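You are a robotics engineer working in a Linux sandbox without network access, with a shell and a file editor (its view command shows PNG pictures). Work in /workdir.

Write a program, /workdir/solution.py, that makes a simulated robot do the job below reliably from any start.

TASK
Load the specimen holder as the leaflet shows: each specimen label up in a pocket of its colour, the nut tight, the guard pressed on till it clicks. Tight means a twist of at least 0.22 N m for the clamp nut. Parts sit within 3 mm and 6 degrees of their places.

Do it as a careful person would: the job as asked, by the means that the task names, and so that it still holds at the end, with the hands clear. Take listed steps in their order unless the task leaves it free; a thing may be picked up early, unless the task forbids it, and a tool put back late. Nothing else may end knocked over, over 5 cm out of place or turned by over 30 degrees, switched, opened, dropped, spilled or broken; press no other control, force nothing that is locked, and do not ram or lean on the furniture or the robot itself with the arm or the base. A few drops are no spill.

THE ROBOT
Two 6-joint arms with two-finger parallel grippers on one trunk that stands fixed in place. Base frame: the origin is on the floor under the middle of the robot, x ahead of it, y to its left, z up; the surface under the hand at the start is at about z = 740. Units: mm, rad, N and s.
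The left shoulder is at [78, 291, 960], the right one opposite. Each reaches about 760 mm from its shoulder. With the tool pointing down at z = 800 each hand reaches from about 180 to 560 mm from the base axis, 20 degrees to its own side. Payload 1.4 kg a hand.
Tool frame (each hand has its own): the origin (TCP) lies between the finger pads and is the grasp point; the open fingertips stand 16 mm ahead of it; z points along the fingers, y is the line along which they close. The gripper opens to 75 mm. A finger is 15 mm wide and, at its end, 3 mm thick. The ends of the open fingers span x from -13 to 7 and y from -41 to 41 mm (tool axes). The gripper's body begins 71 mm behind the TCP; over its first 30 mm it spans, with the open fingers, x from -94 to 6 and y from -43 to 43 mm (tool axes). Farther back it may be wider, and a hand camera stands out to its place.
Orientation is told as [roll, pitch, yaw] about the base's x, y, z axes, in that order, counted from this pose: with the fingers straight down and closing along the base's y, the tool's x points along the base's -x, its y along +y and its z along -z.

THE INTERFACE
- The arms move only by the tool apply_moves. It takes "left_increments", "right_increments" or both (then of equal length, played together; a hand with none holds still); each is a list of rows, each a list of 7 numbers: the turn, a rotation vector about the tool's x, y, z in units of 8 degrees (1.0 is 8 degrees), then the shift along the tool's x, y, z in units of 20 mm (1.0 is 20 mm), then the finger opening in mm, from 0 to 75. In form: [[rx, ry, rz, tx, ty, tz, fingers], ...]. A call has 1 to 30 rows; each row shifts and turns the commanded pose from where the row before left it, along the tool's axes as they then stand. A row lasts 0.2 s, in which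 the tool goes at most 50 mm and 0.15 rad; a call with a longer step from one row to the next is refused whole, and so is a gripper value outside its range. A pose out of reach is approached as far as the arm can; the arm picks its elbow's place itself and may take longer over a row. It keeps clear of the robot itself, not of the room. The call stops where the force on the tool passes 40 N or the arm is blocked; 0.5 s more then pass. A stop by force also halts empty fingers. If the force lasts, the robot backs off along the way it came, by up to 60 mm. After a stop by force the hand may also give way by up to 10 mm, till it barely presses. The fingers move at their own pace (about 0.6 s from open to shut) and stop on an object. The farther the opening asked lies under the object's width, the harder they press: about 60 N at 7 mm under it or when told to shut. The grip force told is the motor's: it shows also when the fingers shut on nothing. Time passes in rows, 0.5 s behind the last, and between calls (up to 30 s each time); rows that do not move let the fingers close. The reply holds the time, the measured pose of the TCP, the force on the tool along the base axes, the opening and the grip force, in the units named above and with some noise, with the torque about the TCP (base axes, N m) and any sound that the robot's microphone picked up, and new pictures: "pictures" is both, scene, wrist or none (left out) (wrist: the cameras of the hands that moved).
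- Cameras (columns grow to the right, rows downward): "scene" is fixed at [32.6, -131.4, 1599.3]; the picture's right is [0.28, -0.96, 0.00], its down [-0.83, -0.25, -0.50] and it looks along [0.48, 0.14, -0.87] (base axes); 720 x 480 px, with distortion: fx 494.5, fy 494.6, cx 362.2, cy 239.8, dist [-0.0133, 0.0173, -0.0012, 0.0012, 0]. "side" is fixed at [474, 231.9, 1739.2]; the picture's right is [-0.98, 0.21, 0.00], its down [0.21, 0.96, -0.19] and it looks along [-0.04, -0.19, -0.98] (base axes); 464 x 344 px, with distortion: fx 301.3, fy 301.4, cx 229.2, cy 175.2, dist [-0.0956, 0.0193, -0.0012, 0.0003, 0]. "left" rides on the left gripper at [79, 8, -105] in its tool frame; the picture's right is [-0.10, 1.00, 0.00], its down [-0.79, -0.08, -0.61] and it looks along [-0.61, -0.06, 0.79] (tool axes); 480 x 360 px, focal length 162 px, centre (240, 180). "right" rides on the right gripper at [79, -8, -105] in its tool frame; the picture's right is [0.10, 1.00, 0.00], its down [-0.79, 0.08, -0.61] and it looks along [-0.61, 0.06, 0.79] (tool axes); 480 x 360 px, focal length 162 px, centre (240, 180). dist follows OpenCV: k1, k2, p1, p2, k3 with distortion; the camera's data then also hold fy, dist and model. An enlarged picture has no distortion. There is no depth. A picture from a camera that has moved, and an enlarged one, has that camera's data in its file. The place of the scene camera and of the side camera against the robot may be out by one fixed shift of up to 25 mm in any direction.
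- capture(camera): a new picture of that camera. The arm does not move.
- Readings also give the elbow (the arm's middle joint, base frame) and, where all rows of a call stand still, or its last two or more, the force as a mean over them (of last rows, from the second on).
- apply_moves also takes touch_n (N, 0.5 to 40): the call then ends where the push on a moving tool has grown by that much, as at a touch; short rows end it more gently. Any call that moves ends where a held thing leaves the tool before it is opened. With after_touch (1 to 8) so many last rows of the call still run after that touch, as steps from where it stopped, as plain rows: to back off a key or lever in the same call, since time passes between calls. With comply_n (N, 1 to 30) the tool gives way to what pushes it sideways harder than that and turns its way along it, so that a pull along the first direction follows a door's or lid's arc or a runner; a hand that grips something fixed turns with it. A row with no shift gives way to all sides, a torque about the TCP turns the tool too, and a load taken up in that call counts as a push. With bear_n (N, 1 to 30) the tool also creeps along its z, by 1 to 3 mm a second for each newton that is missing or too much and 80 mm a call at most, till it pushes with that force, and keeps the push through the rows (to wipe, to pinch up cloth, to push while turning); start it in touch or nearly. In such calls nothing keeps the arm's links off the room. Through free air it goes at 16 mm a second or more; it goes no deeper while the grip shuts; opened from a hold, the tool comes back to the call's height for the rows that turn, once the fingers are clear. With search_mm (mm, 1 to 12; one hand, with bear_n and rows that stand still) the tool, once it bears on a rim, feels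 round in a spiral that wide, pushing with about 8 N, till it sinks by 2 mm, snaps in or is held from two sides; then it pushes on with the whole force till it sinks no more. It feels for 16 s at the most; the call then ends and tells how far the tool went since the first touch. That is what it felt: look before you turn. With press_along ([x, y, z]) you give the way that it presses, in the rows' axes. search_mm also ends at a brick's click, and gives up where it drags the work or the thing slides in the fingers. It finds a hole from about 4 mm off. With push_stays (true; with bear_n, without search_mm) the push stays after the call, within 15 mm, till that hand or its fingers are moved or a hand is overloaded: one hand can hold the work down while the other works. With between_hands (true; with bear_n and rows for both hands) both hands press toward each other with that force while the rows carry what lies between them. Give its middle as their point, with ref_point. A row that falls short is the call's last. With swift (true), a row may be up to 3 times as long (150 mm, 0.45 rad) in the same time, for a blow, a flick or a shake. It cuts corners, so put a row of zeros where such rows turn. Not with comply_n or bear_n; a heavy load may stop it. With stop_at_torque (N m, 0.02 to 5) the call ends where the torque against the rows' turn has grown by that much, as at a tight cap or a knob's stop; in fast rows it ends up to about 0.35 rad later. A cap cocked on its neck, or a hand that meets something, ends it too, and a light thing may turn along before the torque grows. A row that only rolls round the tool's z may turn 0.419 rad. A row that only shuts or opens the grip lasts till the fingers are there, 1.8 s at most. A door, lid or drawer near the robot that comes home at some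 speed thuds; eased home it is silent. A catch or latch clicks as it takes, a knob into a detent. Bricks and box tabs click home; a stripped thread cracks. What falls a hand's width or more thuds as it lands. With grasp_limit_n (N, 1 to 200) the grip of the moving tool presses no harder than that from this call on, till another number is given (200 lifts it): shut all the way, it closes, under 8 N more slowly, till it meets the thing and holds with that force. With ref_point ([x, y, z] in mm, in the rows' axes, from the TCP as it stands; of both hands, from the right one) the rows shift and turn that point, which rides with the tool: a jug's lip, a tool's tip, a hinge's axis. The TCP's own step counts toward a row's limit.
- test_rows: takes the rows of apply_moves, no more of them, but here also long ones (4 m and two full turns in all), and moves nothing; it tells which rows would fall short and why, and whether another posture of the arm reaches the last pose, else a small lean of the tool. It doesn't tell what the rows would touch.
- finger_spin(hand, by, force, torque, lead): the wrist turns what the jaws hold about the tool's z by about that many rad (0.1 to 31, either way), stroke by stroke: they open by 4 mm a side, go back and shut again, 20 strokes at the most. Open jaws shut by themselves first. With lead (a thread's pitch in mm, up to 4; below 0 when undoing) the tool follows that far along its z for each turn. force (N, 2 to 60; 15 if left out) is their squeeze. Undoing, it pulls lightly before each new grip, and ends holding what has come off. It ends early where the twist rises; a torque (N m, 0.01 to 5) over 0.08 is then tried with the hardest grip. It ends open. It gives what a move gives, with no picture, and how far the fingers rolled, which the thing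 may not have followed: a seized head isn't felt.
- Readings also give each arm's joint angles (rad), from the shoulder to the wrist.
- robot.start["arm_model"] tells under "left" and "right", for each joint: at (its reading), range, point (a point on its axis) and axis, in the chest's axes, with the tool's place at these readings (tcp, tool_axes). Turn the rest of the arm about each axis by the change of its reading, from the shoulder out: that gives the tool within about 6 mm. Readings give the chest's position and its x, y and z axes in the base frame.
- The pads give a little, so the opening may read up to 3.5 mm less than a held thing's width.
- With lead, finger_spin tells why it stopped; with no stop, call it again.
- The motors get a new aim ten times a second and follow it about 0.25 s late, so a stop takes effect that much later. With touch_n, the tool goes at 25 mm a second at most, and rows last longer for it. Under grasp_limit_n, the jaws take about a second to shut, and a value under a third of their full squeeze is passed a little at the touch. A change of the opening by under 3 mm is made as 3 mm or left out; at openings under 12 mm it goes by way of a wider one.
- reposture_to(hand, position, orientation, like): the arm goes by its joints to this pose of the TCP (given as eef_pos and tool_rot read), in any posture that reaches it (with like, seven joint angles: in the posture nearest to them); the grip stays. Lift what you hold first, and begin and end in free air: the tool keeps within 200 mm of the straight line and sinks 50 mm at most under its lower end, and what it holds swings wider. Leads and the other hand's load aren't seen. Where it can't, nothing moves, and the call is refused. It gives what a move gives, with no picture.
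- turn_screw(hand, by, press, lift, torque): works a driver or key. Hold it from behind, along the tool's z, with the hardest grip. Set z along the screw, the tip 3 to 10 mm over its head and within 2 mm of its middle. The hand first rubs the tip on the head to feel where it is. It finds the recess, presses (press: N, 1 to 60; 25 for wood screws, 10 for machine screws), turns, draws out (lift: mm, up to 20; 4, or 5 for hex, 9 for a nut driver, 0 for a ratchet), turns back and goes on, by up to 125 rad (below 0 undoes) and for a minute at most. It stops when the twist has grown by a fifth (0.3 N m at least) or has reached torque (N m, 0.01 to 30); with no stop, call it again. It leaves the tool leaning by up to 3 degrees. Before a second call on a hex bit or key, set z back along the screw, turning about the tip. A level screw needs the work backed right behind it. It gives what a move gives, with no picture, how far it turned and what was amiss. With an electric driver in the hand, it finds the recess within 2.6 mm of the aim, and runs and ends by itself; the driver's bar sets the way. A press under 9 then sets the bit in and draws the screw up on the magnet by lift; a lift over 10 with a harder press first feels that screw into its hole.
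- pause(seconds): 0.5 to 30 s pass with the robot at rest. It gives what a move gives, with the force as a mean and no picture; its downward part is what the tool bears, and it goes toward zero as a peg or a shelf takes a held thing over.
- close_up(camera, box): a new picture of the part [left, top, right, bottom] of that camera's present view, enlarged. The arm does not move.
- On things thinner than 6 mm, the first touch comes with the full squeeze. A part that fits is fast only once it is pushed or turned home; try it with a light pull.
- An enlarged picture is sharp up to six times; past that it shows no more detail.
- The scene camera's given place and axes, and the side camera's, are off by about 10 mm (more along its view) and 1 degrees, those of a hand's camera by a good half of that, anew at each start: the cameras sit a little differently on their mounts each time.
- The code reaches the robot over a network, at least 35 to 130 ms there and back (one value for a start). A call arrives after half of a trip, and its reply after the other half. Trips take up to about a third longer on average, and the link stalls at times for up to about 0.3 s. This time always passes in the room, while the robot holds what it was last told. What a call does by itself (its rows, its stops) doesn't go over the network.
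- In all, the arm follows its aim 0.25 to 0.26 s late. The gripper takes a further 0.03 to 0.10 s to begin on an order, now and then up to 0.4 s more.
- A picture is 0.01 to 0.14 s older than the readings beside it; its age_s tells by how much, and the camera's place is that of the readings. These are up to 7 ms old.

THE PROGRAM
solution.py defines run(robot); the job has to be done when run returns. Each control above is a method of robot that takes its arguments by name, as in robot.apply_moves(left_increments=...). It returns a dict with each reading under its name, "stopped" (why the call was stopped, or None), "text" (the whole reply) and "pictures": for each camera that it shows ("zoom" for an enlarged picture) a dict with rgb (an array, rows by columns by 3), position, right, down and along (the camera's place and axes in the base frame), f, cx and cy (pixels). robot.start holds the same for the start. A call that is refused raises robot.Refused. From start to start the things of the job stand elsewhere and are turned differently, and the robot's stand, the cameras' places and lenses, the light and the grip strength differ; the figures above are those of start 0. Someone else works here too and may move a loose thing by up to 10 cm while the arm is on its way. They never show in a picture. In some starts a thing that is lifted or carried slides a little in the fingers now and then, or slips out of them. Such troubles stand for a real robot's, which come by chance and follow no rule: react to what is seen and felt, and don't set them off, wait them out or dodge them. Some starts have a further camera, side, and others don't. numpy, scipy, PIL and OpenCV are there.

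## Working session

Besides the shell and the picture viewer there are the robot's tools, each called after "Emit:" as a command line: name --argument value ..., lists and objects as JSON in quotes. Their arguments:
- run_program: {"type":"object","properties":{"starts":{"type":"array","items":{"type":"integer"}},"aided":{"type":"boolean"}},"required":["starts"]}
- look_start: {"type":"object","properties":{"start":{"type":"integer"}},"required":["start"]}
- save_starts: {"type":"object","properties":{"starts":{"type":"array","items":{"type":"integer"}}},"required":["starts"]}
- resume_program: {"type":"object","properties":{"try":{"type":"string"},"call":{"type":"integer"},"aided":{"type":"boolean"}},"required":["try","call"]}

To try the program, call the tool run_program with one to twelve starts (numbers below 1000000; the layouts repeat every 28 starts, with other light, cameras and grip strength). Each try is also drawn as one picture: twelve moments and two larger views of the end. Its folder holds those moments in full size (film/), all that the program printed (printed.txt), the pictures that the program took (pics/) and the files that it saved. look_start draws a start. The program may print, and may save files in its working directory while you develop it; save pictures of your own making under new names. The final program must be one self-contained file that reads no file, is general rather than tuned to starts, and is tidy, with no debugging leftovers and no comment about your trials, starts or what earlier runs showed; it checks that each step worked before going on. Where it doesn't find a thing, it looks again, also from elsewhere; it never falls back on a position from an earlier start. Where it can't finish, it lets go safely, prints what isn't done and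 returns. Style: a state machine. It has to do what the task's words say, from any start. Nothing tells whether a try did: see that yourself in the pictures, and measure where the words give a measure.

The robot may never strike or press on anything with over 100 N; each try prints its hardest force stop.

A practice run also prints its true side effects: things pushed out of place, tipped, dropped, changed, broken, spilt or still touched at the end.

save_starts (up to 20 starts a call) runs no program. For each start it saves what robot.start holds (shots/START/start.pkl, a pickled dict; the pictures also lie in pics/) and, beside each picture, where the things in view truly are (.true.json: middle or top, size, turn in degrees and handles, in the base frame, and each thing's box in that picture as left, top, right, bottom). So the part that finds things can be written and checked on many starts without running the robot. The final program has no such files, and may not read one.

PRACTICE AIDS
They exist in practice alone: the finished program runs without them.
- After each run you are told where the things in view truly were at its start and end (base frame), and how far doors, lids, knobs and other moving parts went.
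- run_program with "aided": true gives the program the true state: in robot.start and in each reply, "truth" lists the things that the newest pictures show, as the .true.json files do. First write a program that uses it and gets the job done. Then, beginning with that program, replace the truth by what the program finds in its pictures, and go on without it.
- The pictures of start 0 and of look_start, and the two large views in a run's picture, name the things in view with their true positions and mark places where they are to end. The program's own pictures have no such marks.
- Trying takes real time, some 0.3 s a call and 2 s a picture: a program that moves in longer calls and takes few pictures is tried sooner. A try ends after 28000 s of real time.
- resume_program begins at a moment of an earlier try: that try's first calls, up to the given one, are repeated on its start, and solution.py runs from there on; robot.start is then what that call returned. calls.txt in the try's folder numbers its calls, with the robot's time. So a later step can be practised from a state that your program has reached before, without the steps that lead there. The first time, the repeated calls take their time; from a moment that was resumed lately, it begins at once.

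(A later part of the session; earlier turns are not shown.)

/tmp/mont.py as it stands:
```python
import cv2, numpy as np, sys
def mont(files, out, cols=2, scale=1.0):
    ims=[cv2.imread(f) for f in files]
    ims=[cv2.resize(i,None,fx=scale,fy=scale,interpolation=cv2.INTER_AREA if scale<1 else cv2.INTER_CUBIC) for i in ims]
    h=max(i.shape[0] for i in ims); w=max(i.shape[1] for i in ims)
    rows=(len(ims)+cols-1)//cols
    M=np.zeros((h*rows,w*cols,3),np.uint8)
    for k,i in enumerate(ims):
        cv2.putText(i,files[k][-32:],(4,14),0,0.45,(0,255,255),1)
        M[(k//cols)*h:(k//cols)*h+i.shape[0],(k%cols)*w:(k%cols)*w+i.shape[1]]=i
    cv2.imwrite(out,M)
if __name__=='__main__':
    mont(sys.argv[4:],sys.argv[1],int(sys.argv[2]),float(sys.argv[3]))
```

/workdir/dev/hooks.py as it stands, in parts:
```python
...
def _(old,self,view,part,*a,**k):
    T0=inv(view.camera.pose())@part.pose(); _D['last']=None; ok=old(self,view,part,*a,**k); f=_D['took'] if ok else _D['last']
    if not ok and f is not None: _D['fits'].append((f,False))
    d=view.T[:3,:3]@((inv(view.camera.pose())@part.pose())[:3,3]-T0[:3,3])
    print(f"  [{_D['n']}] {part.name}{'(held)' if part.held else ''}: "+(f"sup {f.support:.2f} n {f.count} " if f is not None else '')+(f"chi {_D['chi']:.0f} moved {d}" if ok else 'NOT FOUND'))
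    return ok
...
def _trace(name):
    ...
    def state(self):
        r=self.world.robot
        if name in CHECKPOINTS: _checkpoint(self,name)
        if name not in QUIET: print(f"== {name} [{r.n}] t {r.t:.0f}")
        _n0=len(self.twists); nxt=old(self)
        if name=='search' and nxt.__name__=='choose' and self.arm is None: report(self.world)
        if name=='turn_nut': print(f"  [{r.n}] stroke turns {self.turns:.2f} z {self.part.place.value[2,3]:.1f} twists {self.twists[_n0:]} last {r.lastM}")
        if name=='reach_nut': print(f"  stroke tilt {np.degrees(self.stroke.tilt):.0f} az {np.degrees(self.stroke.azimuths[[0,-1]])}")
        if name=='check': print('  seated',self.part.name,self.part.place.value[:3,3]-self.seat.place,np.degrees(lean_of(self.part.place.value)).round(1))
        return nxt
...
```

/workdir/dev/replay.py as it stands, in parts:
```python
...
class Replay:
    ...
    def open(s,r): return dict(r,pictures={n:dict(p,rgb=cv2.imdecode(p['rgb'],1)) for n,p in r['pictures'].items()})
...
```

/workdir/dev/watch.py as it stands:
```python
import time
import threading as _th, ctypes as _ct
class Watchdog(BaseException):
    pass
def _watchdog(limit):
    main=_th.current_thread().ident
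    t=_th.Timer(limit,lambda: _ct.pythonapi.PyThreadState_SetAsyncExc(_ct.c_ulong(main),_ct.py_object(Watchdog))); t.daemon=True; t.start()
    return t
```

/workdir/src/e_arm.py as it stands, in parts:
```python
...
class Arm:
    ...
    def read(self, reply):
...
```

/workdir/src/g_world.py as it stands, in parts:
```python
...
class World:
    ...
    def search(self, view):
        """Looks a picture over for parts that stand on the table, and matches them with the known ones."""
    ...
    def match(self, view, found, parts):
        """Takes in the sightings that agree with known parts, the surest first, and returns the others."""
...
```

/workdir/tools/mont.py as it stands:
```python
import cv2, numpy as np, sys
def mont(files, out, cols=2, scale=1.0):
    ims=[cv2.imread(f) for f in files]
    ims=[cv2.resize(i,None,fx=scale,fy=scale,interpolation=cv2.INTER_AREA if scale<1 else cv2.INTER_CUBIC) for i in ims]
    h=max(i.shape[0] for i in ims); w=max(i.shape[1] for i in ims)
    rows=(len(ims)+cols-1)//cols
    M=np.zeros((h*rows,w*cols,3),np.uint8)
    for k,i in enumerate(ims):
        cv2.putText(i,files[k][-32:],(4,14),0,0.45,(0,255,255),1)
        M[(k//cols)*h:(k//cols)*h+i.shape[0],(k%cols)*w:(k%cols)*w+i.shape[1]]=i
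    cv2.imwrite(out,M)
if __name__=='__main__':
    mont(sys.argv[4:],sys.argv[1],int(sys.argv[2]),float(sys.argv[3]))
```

Emit:
run_program --starts '[3,8,10,14,16]'

```text
start 3: the program ran to its end; ended at 366 s after 145 calls; force stops 0; side effects: none; picture: runs/026_start3/film.png
truly, at the start (base frame, mm): loading plate middle [607.0, -92.0, 753.0], turned 47.0 degrees; holder disc middle [792.0, 133.0, 774.0], turned -44.0 degrees; black specimen middle [351.0, -278.0, 752.0], turned -8.0 degrees; green specimen middle [444.0, -49.0, 752.0], turned -1.0 degrees; red specimen middle [530.0, -199.0, 752.0], turned -120.0 degrees; black specimen middle [463.0, -175.0, 752.0], turned -171.0 degrees; green specimen middle [263.0, -169.0, 752.0], turned -179.0 degrees; red specimen middle [359.0, -190.0, 752.0], turned 120.0 degrees; pressure plate middle [573.0, 154.0, 749.0], turned 146.0 degrees; clamp nut middle [425.0, 23.0, 747.0], turned 148.0 degrees; thread guard middle [363.0, -48.0, 750.0], turned 6.0 degrees; rectifier middle [346.0, -467.0, 791.0], turned -135.0 degrees; blue plug middle [257.0, -332.0, 747.0], turned 45.0 degrees; black plug middle [241.0, -274.0, 747.0], turned 45.0 degrees; red plug middle [182.0, -186.0, 747.0], turned 45.0 degrees; hull cell middle [187.0, -598.0, 811.0], turned -135.0 degrees
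truly, at the end (base frame, mm): loading plate middle [607.0, -92.0, 753.0], turned 47.0 degrees; holder disc middle [607.0, -91.0, 791.0], turned -133.0 degrees; black specimen middle [351.0, -278.0, 752.0], turned -8.0 degrees; green specimen middle [444.0, -49.0, 752.0], turned -1.0 degrees; red specimen middle [530.0, -199.0, 752.0], turned -120.0 degrees; black specimen middle [463.0, -175.0, 752.0], turned -171.0 degrees; green specimen middle [263.0, -169.0, 752.0], turned -179.0 degrees; red specimen middle [359.0, -190.0, 752.0], turned 120.0 degrees; pressure plate middle [573.0, 154.0, 749.0], turned 146.0 degrees; clamp nut middle [425.0, 23.0, 747.0], turned 148.0 degrees; thread guard middle [363.0, -48.0, 750.0], turned 6.0 degrees; black plug middle [241.0, -274.0, 747.0], turned 45.0 degrees; blue plug middle [257.0, -332.0, 747.0], turned 45.0 degrees; rectifier middle [346.0, -467.0, 791.0], turned -135.0 degrees; red plug middle [182.0, -186.0, 747.0], turned 45.0 degrees; hull cell middle [187.0, -598.0, 811.0], turned -135.0 degrees
Trouble: the left arm was stopped: stopped in row 9 (left hand): the held thing left the tool; the commanded pose is now the measured one
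Not done: tightening the nut
calls 145 t 366 cpu 75

start 8: the program ran to its end; ended at 221 s after 84 calls; force stops 0; side effects: none; picture: runs/026_start8/film.png
truly, at the start (base frame, mm): loading plate middle [583.0, -60.0, 753.0], turned -135.0 degrees; holder disc middle [776.0, 44.0, 774.0], turned 151.0 degrees; black specimen middle [449.0, 74.0, 752.0], turned 180.0 degrees; green specimen middle [671.0, -161.0, 752.0], turned 134.0 degrees; red specimen middle [480.0, -339.0, 752.0], turned 25.0 degrees; black specimen middle [543.0, -218.0, 752.0], turned 96.0 degrees; green specimen middle [338.0, -148.0, 752.0], turned -22.0 degrees; red specimen middle [409.0, -272.0, 752.0], turned 79.0 degrees; pressure plate middle [628.0, 214.0, 749.0], turned 58.0 degrees; clamp nut middle [550.0, 125.0, 747.0], turned -117.0 degrees; thread guard middle [420.0, -71.0, 750.0], turned 164.0 degrees; black plug middle [241.0, -274.0, 747.0], turned 45.0 degrees; blue plug middle [257.0, -332.0, 747.0], turned 45.0 degrees; red plug middle [182.0, -186.0, 747.0], turned 45.0 degrees; rectifier middle [346.0, -467.0, 791.0], turned -135.0 degrees; hull cell middle [187.0, -598.0, 811.0], turned -135.0 degrees
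truly, at the end (base frame, mm): loading plate middle [583.0, -60.0, 753.0], turned -135.0 degrees; holder disc middle [584.0, -59.0, 791.0], turned 45.0 degrees; black specimen middle [449.0, 74.0, 752.0], turned 180.0 degrees; green specimen middle [671.0, -161.0, 752.0], turned 134.0 degrees; red specimen middle [480.0, -339.0, 752.0], turned 25.0 degrees; black specimen middle [543.0, -218.0, 752.0], turned 96.0 degrees; green specimen middle [338.0, -148.0, 752.0], turned -22.0 degrees; red specimen middle [409.0, -272.0, 752.0], turned 79.0 degrees; pressure plate middle [628.0, 214.0, 749.0], turned 58.0 degrees; clamp nut middle [550.0, 125.0, 747.0], turned -117.0 degrees; thread guard middle [420.0, -71.0, 750.0], turned 164.0 degrees; black plug middle [241.0, -274.0, 747.0], turned 45.0 degrees; blue plug middle [257.0, -332.0, 747.0], turned 45.0 degrees; rectifier middle [346.0, -467.0, 791.0], turned -135.0 degrees; red plug middle [182.0, -186.0, 747.0], turned 45.0 degrees; hull cell middle [187.0, -598.0, 811.0], turned -135.0 degrees
Not done: tightening the nut
calls 84 t 221 cpu 51

start 10: the program ran to its end; ended at 183 s after 69 calls; force stops 0; side effects: none; picture: runs/026_start10/film.png
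truly, at the start (base frame, mm): loading plate middle [567.0, -139.0, 753.0], turned 46.0 degrees; holder disc middle [734.0, 43.0, 774.0], turned 84.0 degrees; black specimen middle [361.0, -164.0, 752.0], turned 171.0 degrees; green specimen middle [486.0, -283.0, 752.0], turned -91.0 degrees; red specimen middle [264.0, -73.0, 752.0], turned -53.0 degrees; black specimen middle [334.0, -251.0, 752.0], turned 129.0 degrees; green specimen middle [379.0, 48.0, 752.0], turned -136.0 degrees; red specimen middle [409.0, -437.0, 752.0], turned -71.0 degrees; pressure plate middle [592.0, 190.0, 749.0], turned 177.0 degrees; clamp nut middle [533.0, 22.0, 747.0], turned -126.0 degrees; thread guard middle [260.0, -288.0, 750.0], turned 16.0 degrees; black plug middle [170.0, -344.0, 747.0], turned 45.0 degrees; blue plug middle [186.0, -402.0, 747.0], turned 45.0 degrees; rectifier middle [276.0, -537.0, 791.0], turned -135.0 degrees; leaflet middle [760.0, -268.0, 873.0], turned -132.0 degrees
truly, at the end (base frame, mm): loading plate middle [567.0, -139.0, 753.0], turned 46.0 degrees; holder disc middle [567.0, -139.0, 791.0], turned 46.0 degrees; black specimen middle [361.0, -164.0, 752.0], turned 171.0 degrees; green specimen middle [486.0, -283.0, 752.0], turned -91.0 degrees; red specimen middle [264.0, -73.0, 752.0], turned -53.0 degrees; black specimen middle [334.0, -251.0, 752.0], turned 129.0 degrees; green specimen middle [379.0, 48.0, 752.0], turned -136.0 degrees; red specimen middle [409.0, -437.0, 752.0], turned -71.0 degrees; pressure plate middle [592.0, 190.0, 749.0], turned 177.0 degrees; clamp nut middle [533.0, 22.0, 747.0], turned -126.0 degrees; thread guard middle [260.0, -288.0, 750.0], turned 16.0 degrees; black plug middle [170.0, -344.0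, 747.0], turned 45.0 degrees; blue plug middle [186.0, -402.0, 747.0], turned 45.0 degrees; rectifier middle [276.0, -537.0, 791.0], turned -135.0 degrees; hull cell middle [117.0, -668.0, 811.0], turned -135.0 degrees
Not done: tightening the nut
calls 69 t 183 cpu 50

start 14: the program ran to its end; ended at 155 s after 67 calls; force stops 0; side effects: none; picture: runs/026_start14/film.png
truly, at the start (base frame, mm): loading plate middle [548.0, -25.0, 753.0], turned -135.0 degrees; holder disc middle [738.0, 96.0, 774.0], turned -105.0 degrees; black specimen middle [616.0, -134.0, 752.0], turned -117.0 degrees; green specimen middle [369.0, -150.0, 752.0], turned -128.0 degrees; red specimen middle [341.0, -51.0, 752.0], turned -122.0 degrees; black specimen middle [428.0, 175.0, 752.0], turned -167.0 degrees; green specimen middle [448.0, -172.0, 752.0], turned -51.0 degrees; red specimen middle [481.0, 139.0, 752.0], turned 101.0 degrees; pressure plate middle [563.0, 203.0, 749.0], turned -133.0 degrees; clamp nut middle [395.0, 8.0, 747.0], turned 135.0 degrees; thread guard middle [486.0, 260.0, 750.0], turned -10.0 degrees; black plug middle [206.0, -238.0, 747.0], turned 45.0 degrees; red plug middle [146.0, -151.0, 747.0], turned 45.0 degrees; blue plug middle [221.0, -296.0, 747.0], turned 45.0 degrees; rectifier middle [311.0, -431.0, 791.0], turned -135.0 degrees; leaflet middle [707.0, -255.0, 873.0], turned -137.0 degrees
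truly, at the end (base frame, mm): loading plate middle [548.0, -25.0, 753.0], turned -135.0 degrees; holder disc middle [548.0, -24.0, 791.0], turned -135.0 degrees; black specimen middle [616.0, -134.0, 752.0], turned -117.0 degrees; green specimen middle [369.0, -150.0, 752.0], turned -128.0 degrees; red specimen middle [341.0, -51.0, 752.0], turned -122.0 degrees; black specimen middle [428.0, 175.0, 752.0], turned -167.0 degrees; green specimen middle [448.0, -172.0, 752.0], turned -51.0 degrees; red specimen middle [481.0, 139.0, 752.0], turned 101.0 degrees; pressure plate middle [563.0, 203.0, 749.0], turned -133.0 degrees; clamp nut middle [395.0, 8.0, 747.0], turned 135.0 degrees; thread guard middle [486.0, 260.0, 750.0], turned -10.0 degrees; rectifier middle [311.0, -431.0, 791.0], turned -135.0 degrees; blue plug middle [221.0, -296.0, 747.0], turned 45.0 degrees; black plug middle [206.0, -238.0, 747.0], turned 45.0 degrees; red plug middle [146.0, -151.0, 747.0], turned 45.0 degrees; hull cell middle [152.0, -562.0, 811.0], turned -135.0 degrees
Not done: tightening the nut
calls 67 t 155 cpu 36

start 16: the program ran to its end; ended at 161 s after 68 calls; force stops 0; side effects: none; picture: runs/026_start16/film.png
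truly, at the start (base frame, mm): loading plate middle [615.0, -59.0, 753.0], turned -133.0 degrees; holder disc middle [760.0, 95.0, 774.0], turned 126.0 degrees; black specimen middle [499.0, 150.0, 752.0], turned 73.0 degrees; green specimen middle [458.0, -124.0, 752.0], turned 24.0 degrees; red specimen middle [479.0, -279.0, 752.0], turned -5.0 degrees; black specimen middle [310.0, -112.0, 752.0], turned -63.0 degrees; green specimen middle [364.0, -82.0, 752.0], turned -59.0 degrees; red specimen middle [532.0, -177.0, 752.0], turned -45.0 degrees; pressure plate middle [659.0, 250.0, 749.0], turned 28.0 degrees; clamp nut middle [448.0, 7.0, 747.0], turned -46.0 degrees; thread guard middle [341.0, 5.0, 750.0], turned 95.0 degrees; red plug middle [217.0, -151.0, 747.0], turned 45.0 degrees; black plug middle [276.0, -238.0, 747.0], turned 45.0 degrees; blue plug middle [292.0, -296.0, 747.0], turned 45.0 degrees; yellow plug middle [169.0, -272.0, 747.0], turned 45.0 degrees; rectifier middle [382.0, -431.0, 791.0], turned -135.0 degrees
truly, at the end (base frame, mm): loading plate middle [615.0, -59.0, 753.0], turned -133.0 degrees; holder disc middle [614.0, -59.0, 791.0], turned 47.0 degrees; black specimen middle [499.0, 150.0, 752.0], turned 73.0 degrees; green specimen middle [458.0, -124.0, 752.0], turned 24.0 degrees; red specimen middle [479.0, -279.0, 752.0], turned -5.0 degrees; black specimen middle [310.0, -112.0, 752.0], turned -63.0 degrees; green specimen middle [364.0, -82.0, 752.0], turned -59.0 degrees; red specimen middle [532.0, -177.0, 752.0], turned -45.0 degrees; pressure plate middle [659.0, 250.0, 749.0], turned 28.0 degrees; clamp nut middle [448.0, 7.0, 747.0], turned -46.0 degrees; thread guard middle [341.0, 5.0, 750.0], turned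 95.0 degrees; blue plug middle [292.0, -296.0, 747.0], turned 45.0 degrees; black plug middle [276.0, -238.0, 747.0], turned 45.0 degrees; yellow plug middle [169.0, -272.0, 747.0], turned 45.0 degrees; rectifier middle [382.0, -431.0, 791.0], turned -135.0 degrees; red plug middle [217.0, -151.0, 747.0], turned 45.0 degrees
Not done: tightening the nut
calls 68 t 161 cpu 39
```

```bash
cd /workdir; cat > dev/brief.py <<'E'
# python dev/brief.py RUN... : the notable lines of each log
import sys,re,glob
for pat in sys.argv[1:]:
  for d in sorted(glob.glob(f'/workdir/runs/{pat}*/log.txt'),key=lambda s:int(re.search(r'start(\d+)',s).group(1))):
    out=[]; taps=0
    for l in open(d).read().split('\n'):
        m=re.match(r'PICK (.*?) \[ *(\S+) +(\S+) *\] (\w)\w+ (?:grip \(\d+, (\S+)\) tilt (\S+) az \S+ cost \S+ final (\w)|\d+ poses)',l)
        if 'pressed ()' in l: taps+=1; continue
        if taps:
            if taps>1: out.append(f'taps{taps}')
            taps=0
        if m: out.append(f"{m[1][:3]}{'' if m[7]!='F' else '>'}{m[4].upper()}{m[6] or ''}")
        elif 'NOT FOUND' in l: out.append('NF'+re.sub(r'\s+',' ',l.replace(' NOT FOUND','')))
        elif re.search(r'chi (\d+)',l) and int(re.search(r'chi (\d+)',l)[1])>30: out.append(re.sub(r'\s+',' ',re.sub(r'sup.*chi','chi',l)))
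        elif 'stopped:' in l and l.startswith('  '): out.append(l.split()[0]+('blocked' if 'blocked' in l else 'SLIP' if 'left the tool' in l else l[l.index('stopped:'):][:70]))
        elif 'short:' in l or 'heard' in l: out.append(l.strip())
        elif l[:1].isalpha() and not l.startswith(('PART','pins')) and 'left the tool' not in l: out.append('<<'+l[:90]+'>>')
        elif 'stroke turns' in l and float(l.split()[-1])>0.28: out.append('nut:'+l[l.index('turns'):])
    print(d.split('/')[-2],' '.join(out))
E
python dev/brief.py 026; awk '/PICK/{f=1} f' runs/026_start3/log.txt | cut -c1-120 | grep -v "== search" | head -90
```

```text
026_start3 draL draL draL dis>L63 [84]SLIP dis>L63  [107] disc(held): chi 33 moved [ 3.5 -3.1 -3.9] disL55 <<Not done: tightening the nut>>
026_start8 draL dis>L68 disR25 taps3 <<Not done: tightening the nut>>
026_start10 dis>L60 disR20 taps11 <<Not done: tightening the nut>>
026_start14 dis>L60 disL48 <<Not done: tightening the nut>>
026_start16 dis>L65 disL50 <<Not done: tightening the nut>>
PICK drag [790.6 129.2] left 9 poses tilt 55
  [17] disc: sup 0.94 n 256 chi 8 moved [ 9.8 -1.4  6.4]
  [20] disc: sup 0.95 n 254 chi 5 moved [ 1.7 -0.6 -0.2]
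  [24] settle [ 3.9  1.7 13.8] 1.7deg -> [ 1.4 -1.   6.4] 1.5deg in 4
  [29] settle [-0.8 -0.3  2.4] 0.5deg -> [ 1.9 -0.4  2.9] 0.7deg in 4
== drag [38] t 117
PICK drag [794.6 128.9] left 9 poses tilt 60
  [40] disc: sup 0.95 n 260 chi 6 moved [0.1 0.1 5.4]
  [43] disc: sup 0.90 n 257 chi 4 moved [-0.3  1.2 -1.9]
  [44] settle [ 4.3 -4.3 14.6] 1.5deg -> [ 2.  -1.8  5.1] 1.1deg in 1
  [47] settle [ 0.8 -1.4  6.5] 0.3deg -> [-1.1 -0.5  1.7] 0.5deg in 2
== drag [57] t 172
PICK drag [771.4 130.5] left 9 poses tilt 52
  [59] disc: sup 0.95 n 256 chi 2 moved [-0.   0.   1.9]
  [61] disc: sup 0.95 n 219 chi 2 moved [-1.6  0.2 -1.8]
  [61] settle [0.9 0.4 2.6] 0.1deg
  [65] settle [ 3.6 -0.9  8.4] 1.0deg -> [ 0.6 -1.2 -0.9] 0.2deg in 3
PICK disc [717.8 113.3] left grip (8, 53) tilt 63 az 10 cost 67.7 final False t 220
  [77] disc: sup 0.95 n 213 chi 0 moved [0.4 0.6 0.9]
  [80] disc: sup 0.96 n 255 chi 0 moved [-0.7  0.2 -0.7]
  [80] settle [ 0.2 -0.2  2.3] 0.2deg
  [82] settle [ 0.2 -0.1  3.2] 0.2deg -> [ 0.7 -0.6  1.7] 0.4deg in 1
== set_down [83] t 243
  [84] stopped: stopped in row 9 (left hand): the held thing left the tool; the commanded pose is now the 
Trouble: the left arm was stopped: stopped in row 9 (left hand): the held thing left the tool; the commanded pose is now
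== recover [85] t 246
PICK disc [720.2 107.4] left grip (8, 53) tilt 63 az 10 cost 68.6 final False t 260
  [96] disc: sup 0.96 n 205 chi 1 moved [-0.2  0.9  0.6]
  [99] disc: sup 0.96 n 248 chi 11 moved [ 2.  -1.5  0.7]
  [101] settle [0.7 1.2 6.2] 0.7deg -> [-0.7  0.3 -2.9] 0.4deg in 2
  [104] settle [ 3.9 -1.9  6.3] 1.1deg -> [-0.2 -0.7 -0. ] 0.4deg in 2
== set_down [105] t 290
  [107] disc(held): sup 0.95 n 258 chi 33 moved [ 3.5 -3.1 -3.9]
  [109] disc(held): sup 0.94 n 258 chi 0 moved [ 0. -0. -0.]
  [112] settle [ 0.4 -0.2  4.8] 0.4deg -> [-0.4  0.4  2.1] 0.8deg in 3
  [113] pressed (2.0,): off [-1.3  0.3  0.4] lean 0.1 F [-10.7   1.9   0.9]
PICK disc [698.7  70.3] left grip (26, 22) tilt 55 az 350 cost 32.7 final True t 311
  [119] disc: sup 0.99 n 226 chi 0 moved [-0.2 -0.3  0.5]
  [122] disc: sup 0.99 n 250 chi 0 moved [-0.1 -0.3 -0.3]
  [122] settle [1.3 1.7 2.7] 0.3deg
  [125] settle [2.7 1.  5.1] 0.9deg -> [ 0.1 -0.4  0.9] 0.4deg in 2
  [129] plate: sup 0.79 n 70 chi 0 moved [ 1.1 -0.2  1.3]
  [129] disc(held): sup 0.76 n 250 chi 3 moved [-0.4  1.  -2.4]
  [132] plate: sup 0.87 n 62 chi 5 moved [-0.2 -1.1  1. ]
  [132] disc(held): sup 0.75 n 249 chi 0 moved [ 0.   0.  -0.1]
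  [136] settle [-3.6 -2.2  0.7] 0.7deg -> [ 0.9 -0.2 -0.3] 0.9deg in 4
  [137] pressed (): off [-0.8 -0.6  4.5] lean 0.0 F [-1.  -0.  -1.5]
  [138] pressed (4.0,): off [-1.3  0.8 -0.2] lean 0.2 F [-5.5  2.9  2.4]
  [144] plate: sup 0.98 n 55 chi 3 moved [ 0.5 -1.6  1. ]
  [144] disc: sup 0.98 n 188 chi 0 moved [ 0.  -0.3  0.3]
  seated disc [-0.2 -0.1  0.2] 0.1
== finish [144] t 360
Not done: tightening the nut
```

```bash
cd /workdir && awk '/PICK disc/{n++} n>=2' runs/026_start10/log.txt | cut -c1-120 | grep -v "== " | head -30; awk '/PICK disc/{n++} n>=2' runs/026_start8/log.txt | cut -c1-120 | grep -v "== " | head -20; python tools/mont.py /tmp/m.jpg 3 0.6 $(ls runs/026_start10/o*.jpg | tail -3) $(ls runs/026_start8/o*.jpg | tail -3)
```

```text
PICK disc [400.3 -51.8] right grip (26, 22) tilt 20 az 40 cost 1.4 final True t 106
  [41] disc: sup 0.97 n 275 chi 3 moved [-1.9  2.3  2.8]
  [43] disc: sup 0.97 n 253 chi 1 moved [-0.1  0.3  0.5]
  [43] settle [ 0.2 -1.1  0.1] 0.2deg
  [44] settle [ 0.3 -0.1 -0.2] 0.2deg
  [47] plate: sup 0.96 n 55 chi 1 moved [ 1.5 -0.6  1.6]
  [47] disc(held): sup 0.95 n 217 chi 0 moved [-0.3 -0.1 -0.1]
  [49] plate: sup 1.00 n 67 chi 0 moved [-0.   0.1 -0. ]
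  [49] disc(held): sup 0.95 n 218 chi 0 moved [-0. -0.  0.]
  [51] settle [0.2 1.4 1.1] 0.1deg -> [-0.1  0.4 -1.7] 0.3deg in 2
  [52] pressed (): off [0.3 0.5 8.5] lean 0.1 F [6.  1.7 5.8]
  [53] pressed (): off [1.9 2.2 8.3] lean 0.3 F [2.5 1.4 3.6]
  [54] pressed (): off [-0.3  1.   7.4] lean 0.2 F [-0.3 -0.1  1.2]
  [55] pressed (): off [0.5 1.9 7.9] lean 0.4 F [-0.3  0.7  0.8]
  [56] pressed (): off [-0.3  2.   8.5] lean 0.3 F [-0.9  0.5  2.1]
  [57] pressed (): off [0.9 2.1 8.7] lean 0.4 F [1.6 0.7 1.7]
  [58] pressed (): off [-1.2  0.6  4.7] lean 0.3 F [ 0.5  0.1 -1.5]
  [59] pressed (): off [1.6 1.8 9. ] lean 0.4 F [2.5 0.8 2.7]
  [60] pressed (): off [1.5 0.8 8.9] lean 0.2 F [7.2 2.2 6.2]
  [61] pressed (): off [1.1 0.2 8.5] lean 0.2 F [6.6 2.4 6.2]
  [62] pressed (): off [ 1.  -3.3  0.2] lean 0.1 F [ 1.2 -0.1 -2.1]
  [63] pressed (4.0,): off [-0.2  0.   0.5] lean 0.0 F [-0.9 -1.3  3.2]
  [68] plate: sup 1.00 n 121 chi 0 moved [ 0.1 -0.1  0.2]
  [68] disc: sup 0.97 n 273 chi 3 moved [-0.5 -1.1  1.2]
  seated disc [-0.8 -0.5  0.7] 0.1
Not done: tightening the nut
PICK disc [ 446.  -170.9] right grip (26, 22) tilt 25 az 70 cost 3.8 final True t 168
  [65] disc: sup 0.97 n 271 chi 2 moved [1.  1.3 3. ]
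  [67] disc: sup 0.95 n 257 chi 0 moved [ 0.1 -0.2  0.2]
  [67] settle [1.4 1.1 1.4] 0.3deg
  [68] settle [-0.2  0.7  1.9] 0.1deg
  [71] plate: sup 0.93 n 46 chi 1 moved [ 1.9 -2.5  1.6]
  [71] disc(held): sup 0.96 n 221 chi 0 moved [-0.1 -0.1 -0.2]
  [73] plate: sup 1.00 n 59 chi 1 moved [1.  0.6 0.9]
  [73] disc(held): sup 0.95 n 221 chi 0 moved [-0.  0. -0.]
  [73] settle [-1.  -0.5  1.4] 0.4deg
  [74] pressed (): off [1.5 0.2 8.8] lean 0.3 F [6.5 2.  5.4]
  [75] pressed (): off [ 0.4 -0.3  7.2] lean 0.1 F [-3.3 -2.5  2.4]
  [76] pressed (): off [-0.5 -1.4  0.8] lean 0.2 F [2.7 0.1 0.5]
  [77] pressed (4.0,): off [-0.7 -0.2  1. ] lean 0.2 F [ 2.1 -0.4  4.6]
  [83] plate: sup 0.99 n 113 chi 2 moved [-0.7  0.2 -1.2]
  [83] disc: sup 0.96 n 270 chi 2 moved [-0.8 -0.4  0.8]
  seated disc [-0.6  0.2  0.4] 0.3
Not done: tightening the nut
```

View /tmp/m.jpg

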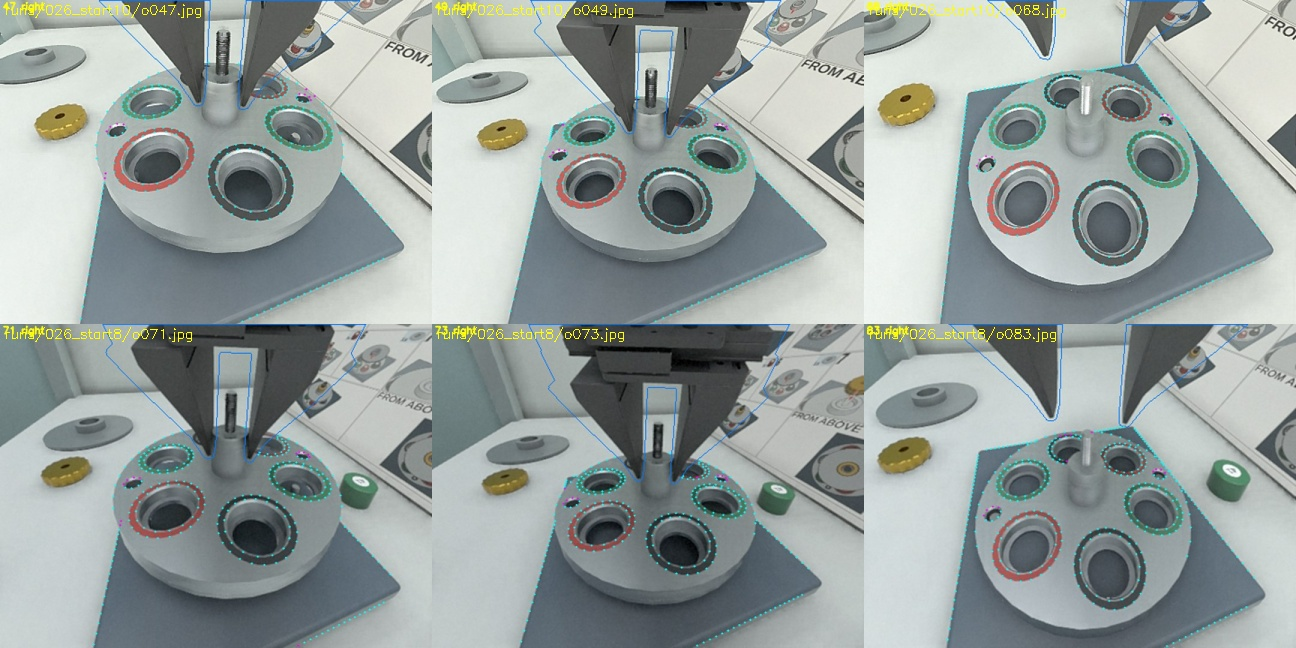

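```bash
cd /workdir && ls && wc -l src/*.py dev/*.py && cat exp.py && cat mk.sh
```

```text
__pycache__
dev
exp.py
mk.sh
pics
runs
shots
solution.py
src
start0
tools
    96 src/a_geometry.py
    74 src/b_belief.py
   239 src/c_vision.py
   115 src/d_parts.py
   272 src/e_arm.py
   135 src/f_spot.py
   270 src/g_world.py
   237 src/h_plan.py
   187 src/i_hands.py
   291 src/j_job.py
    64 dev/an8.py
    41 dev/an8b.py
    19 dev/brief.py
    66 dev/devarm.py
    32 dev/fake.py
    11 dev/fric.py
    12 dev/grab.py
   148 dev/hooks.py
    15 dev/joints.py
    92 dev/kin.py
    25 dev/layouts.py
    49 dev/off.py
    37 dev/plan_eval.py
    17 dev/replay.py
    29 dev/spot_eval.py
     8 dev/watch.py
  2581 total
def run(robot):
    def tweak(job): del job.seats[1:]
    dev_run(robot,tweak=tweak)
#!/bin/bash
cd /workdir; cat src/*.py dev/watch.py dev/hooks.py ${1:-exp.py} > solution.py; python -m py_compile solution.py
```

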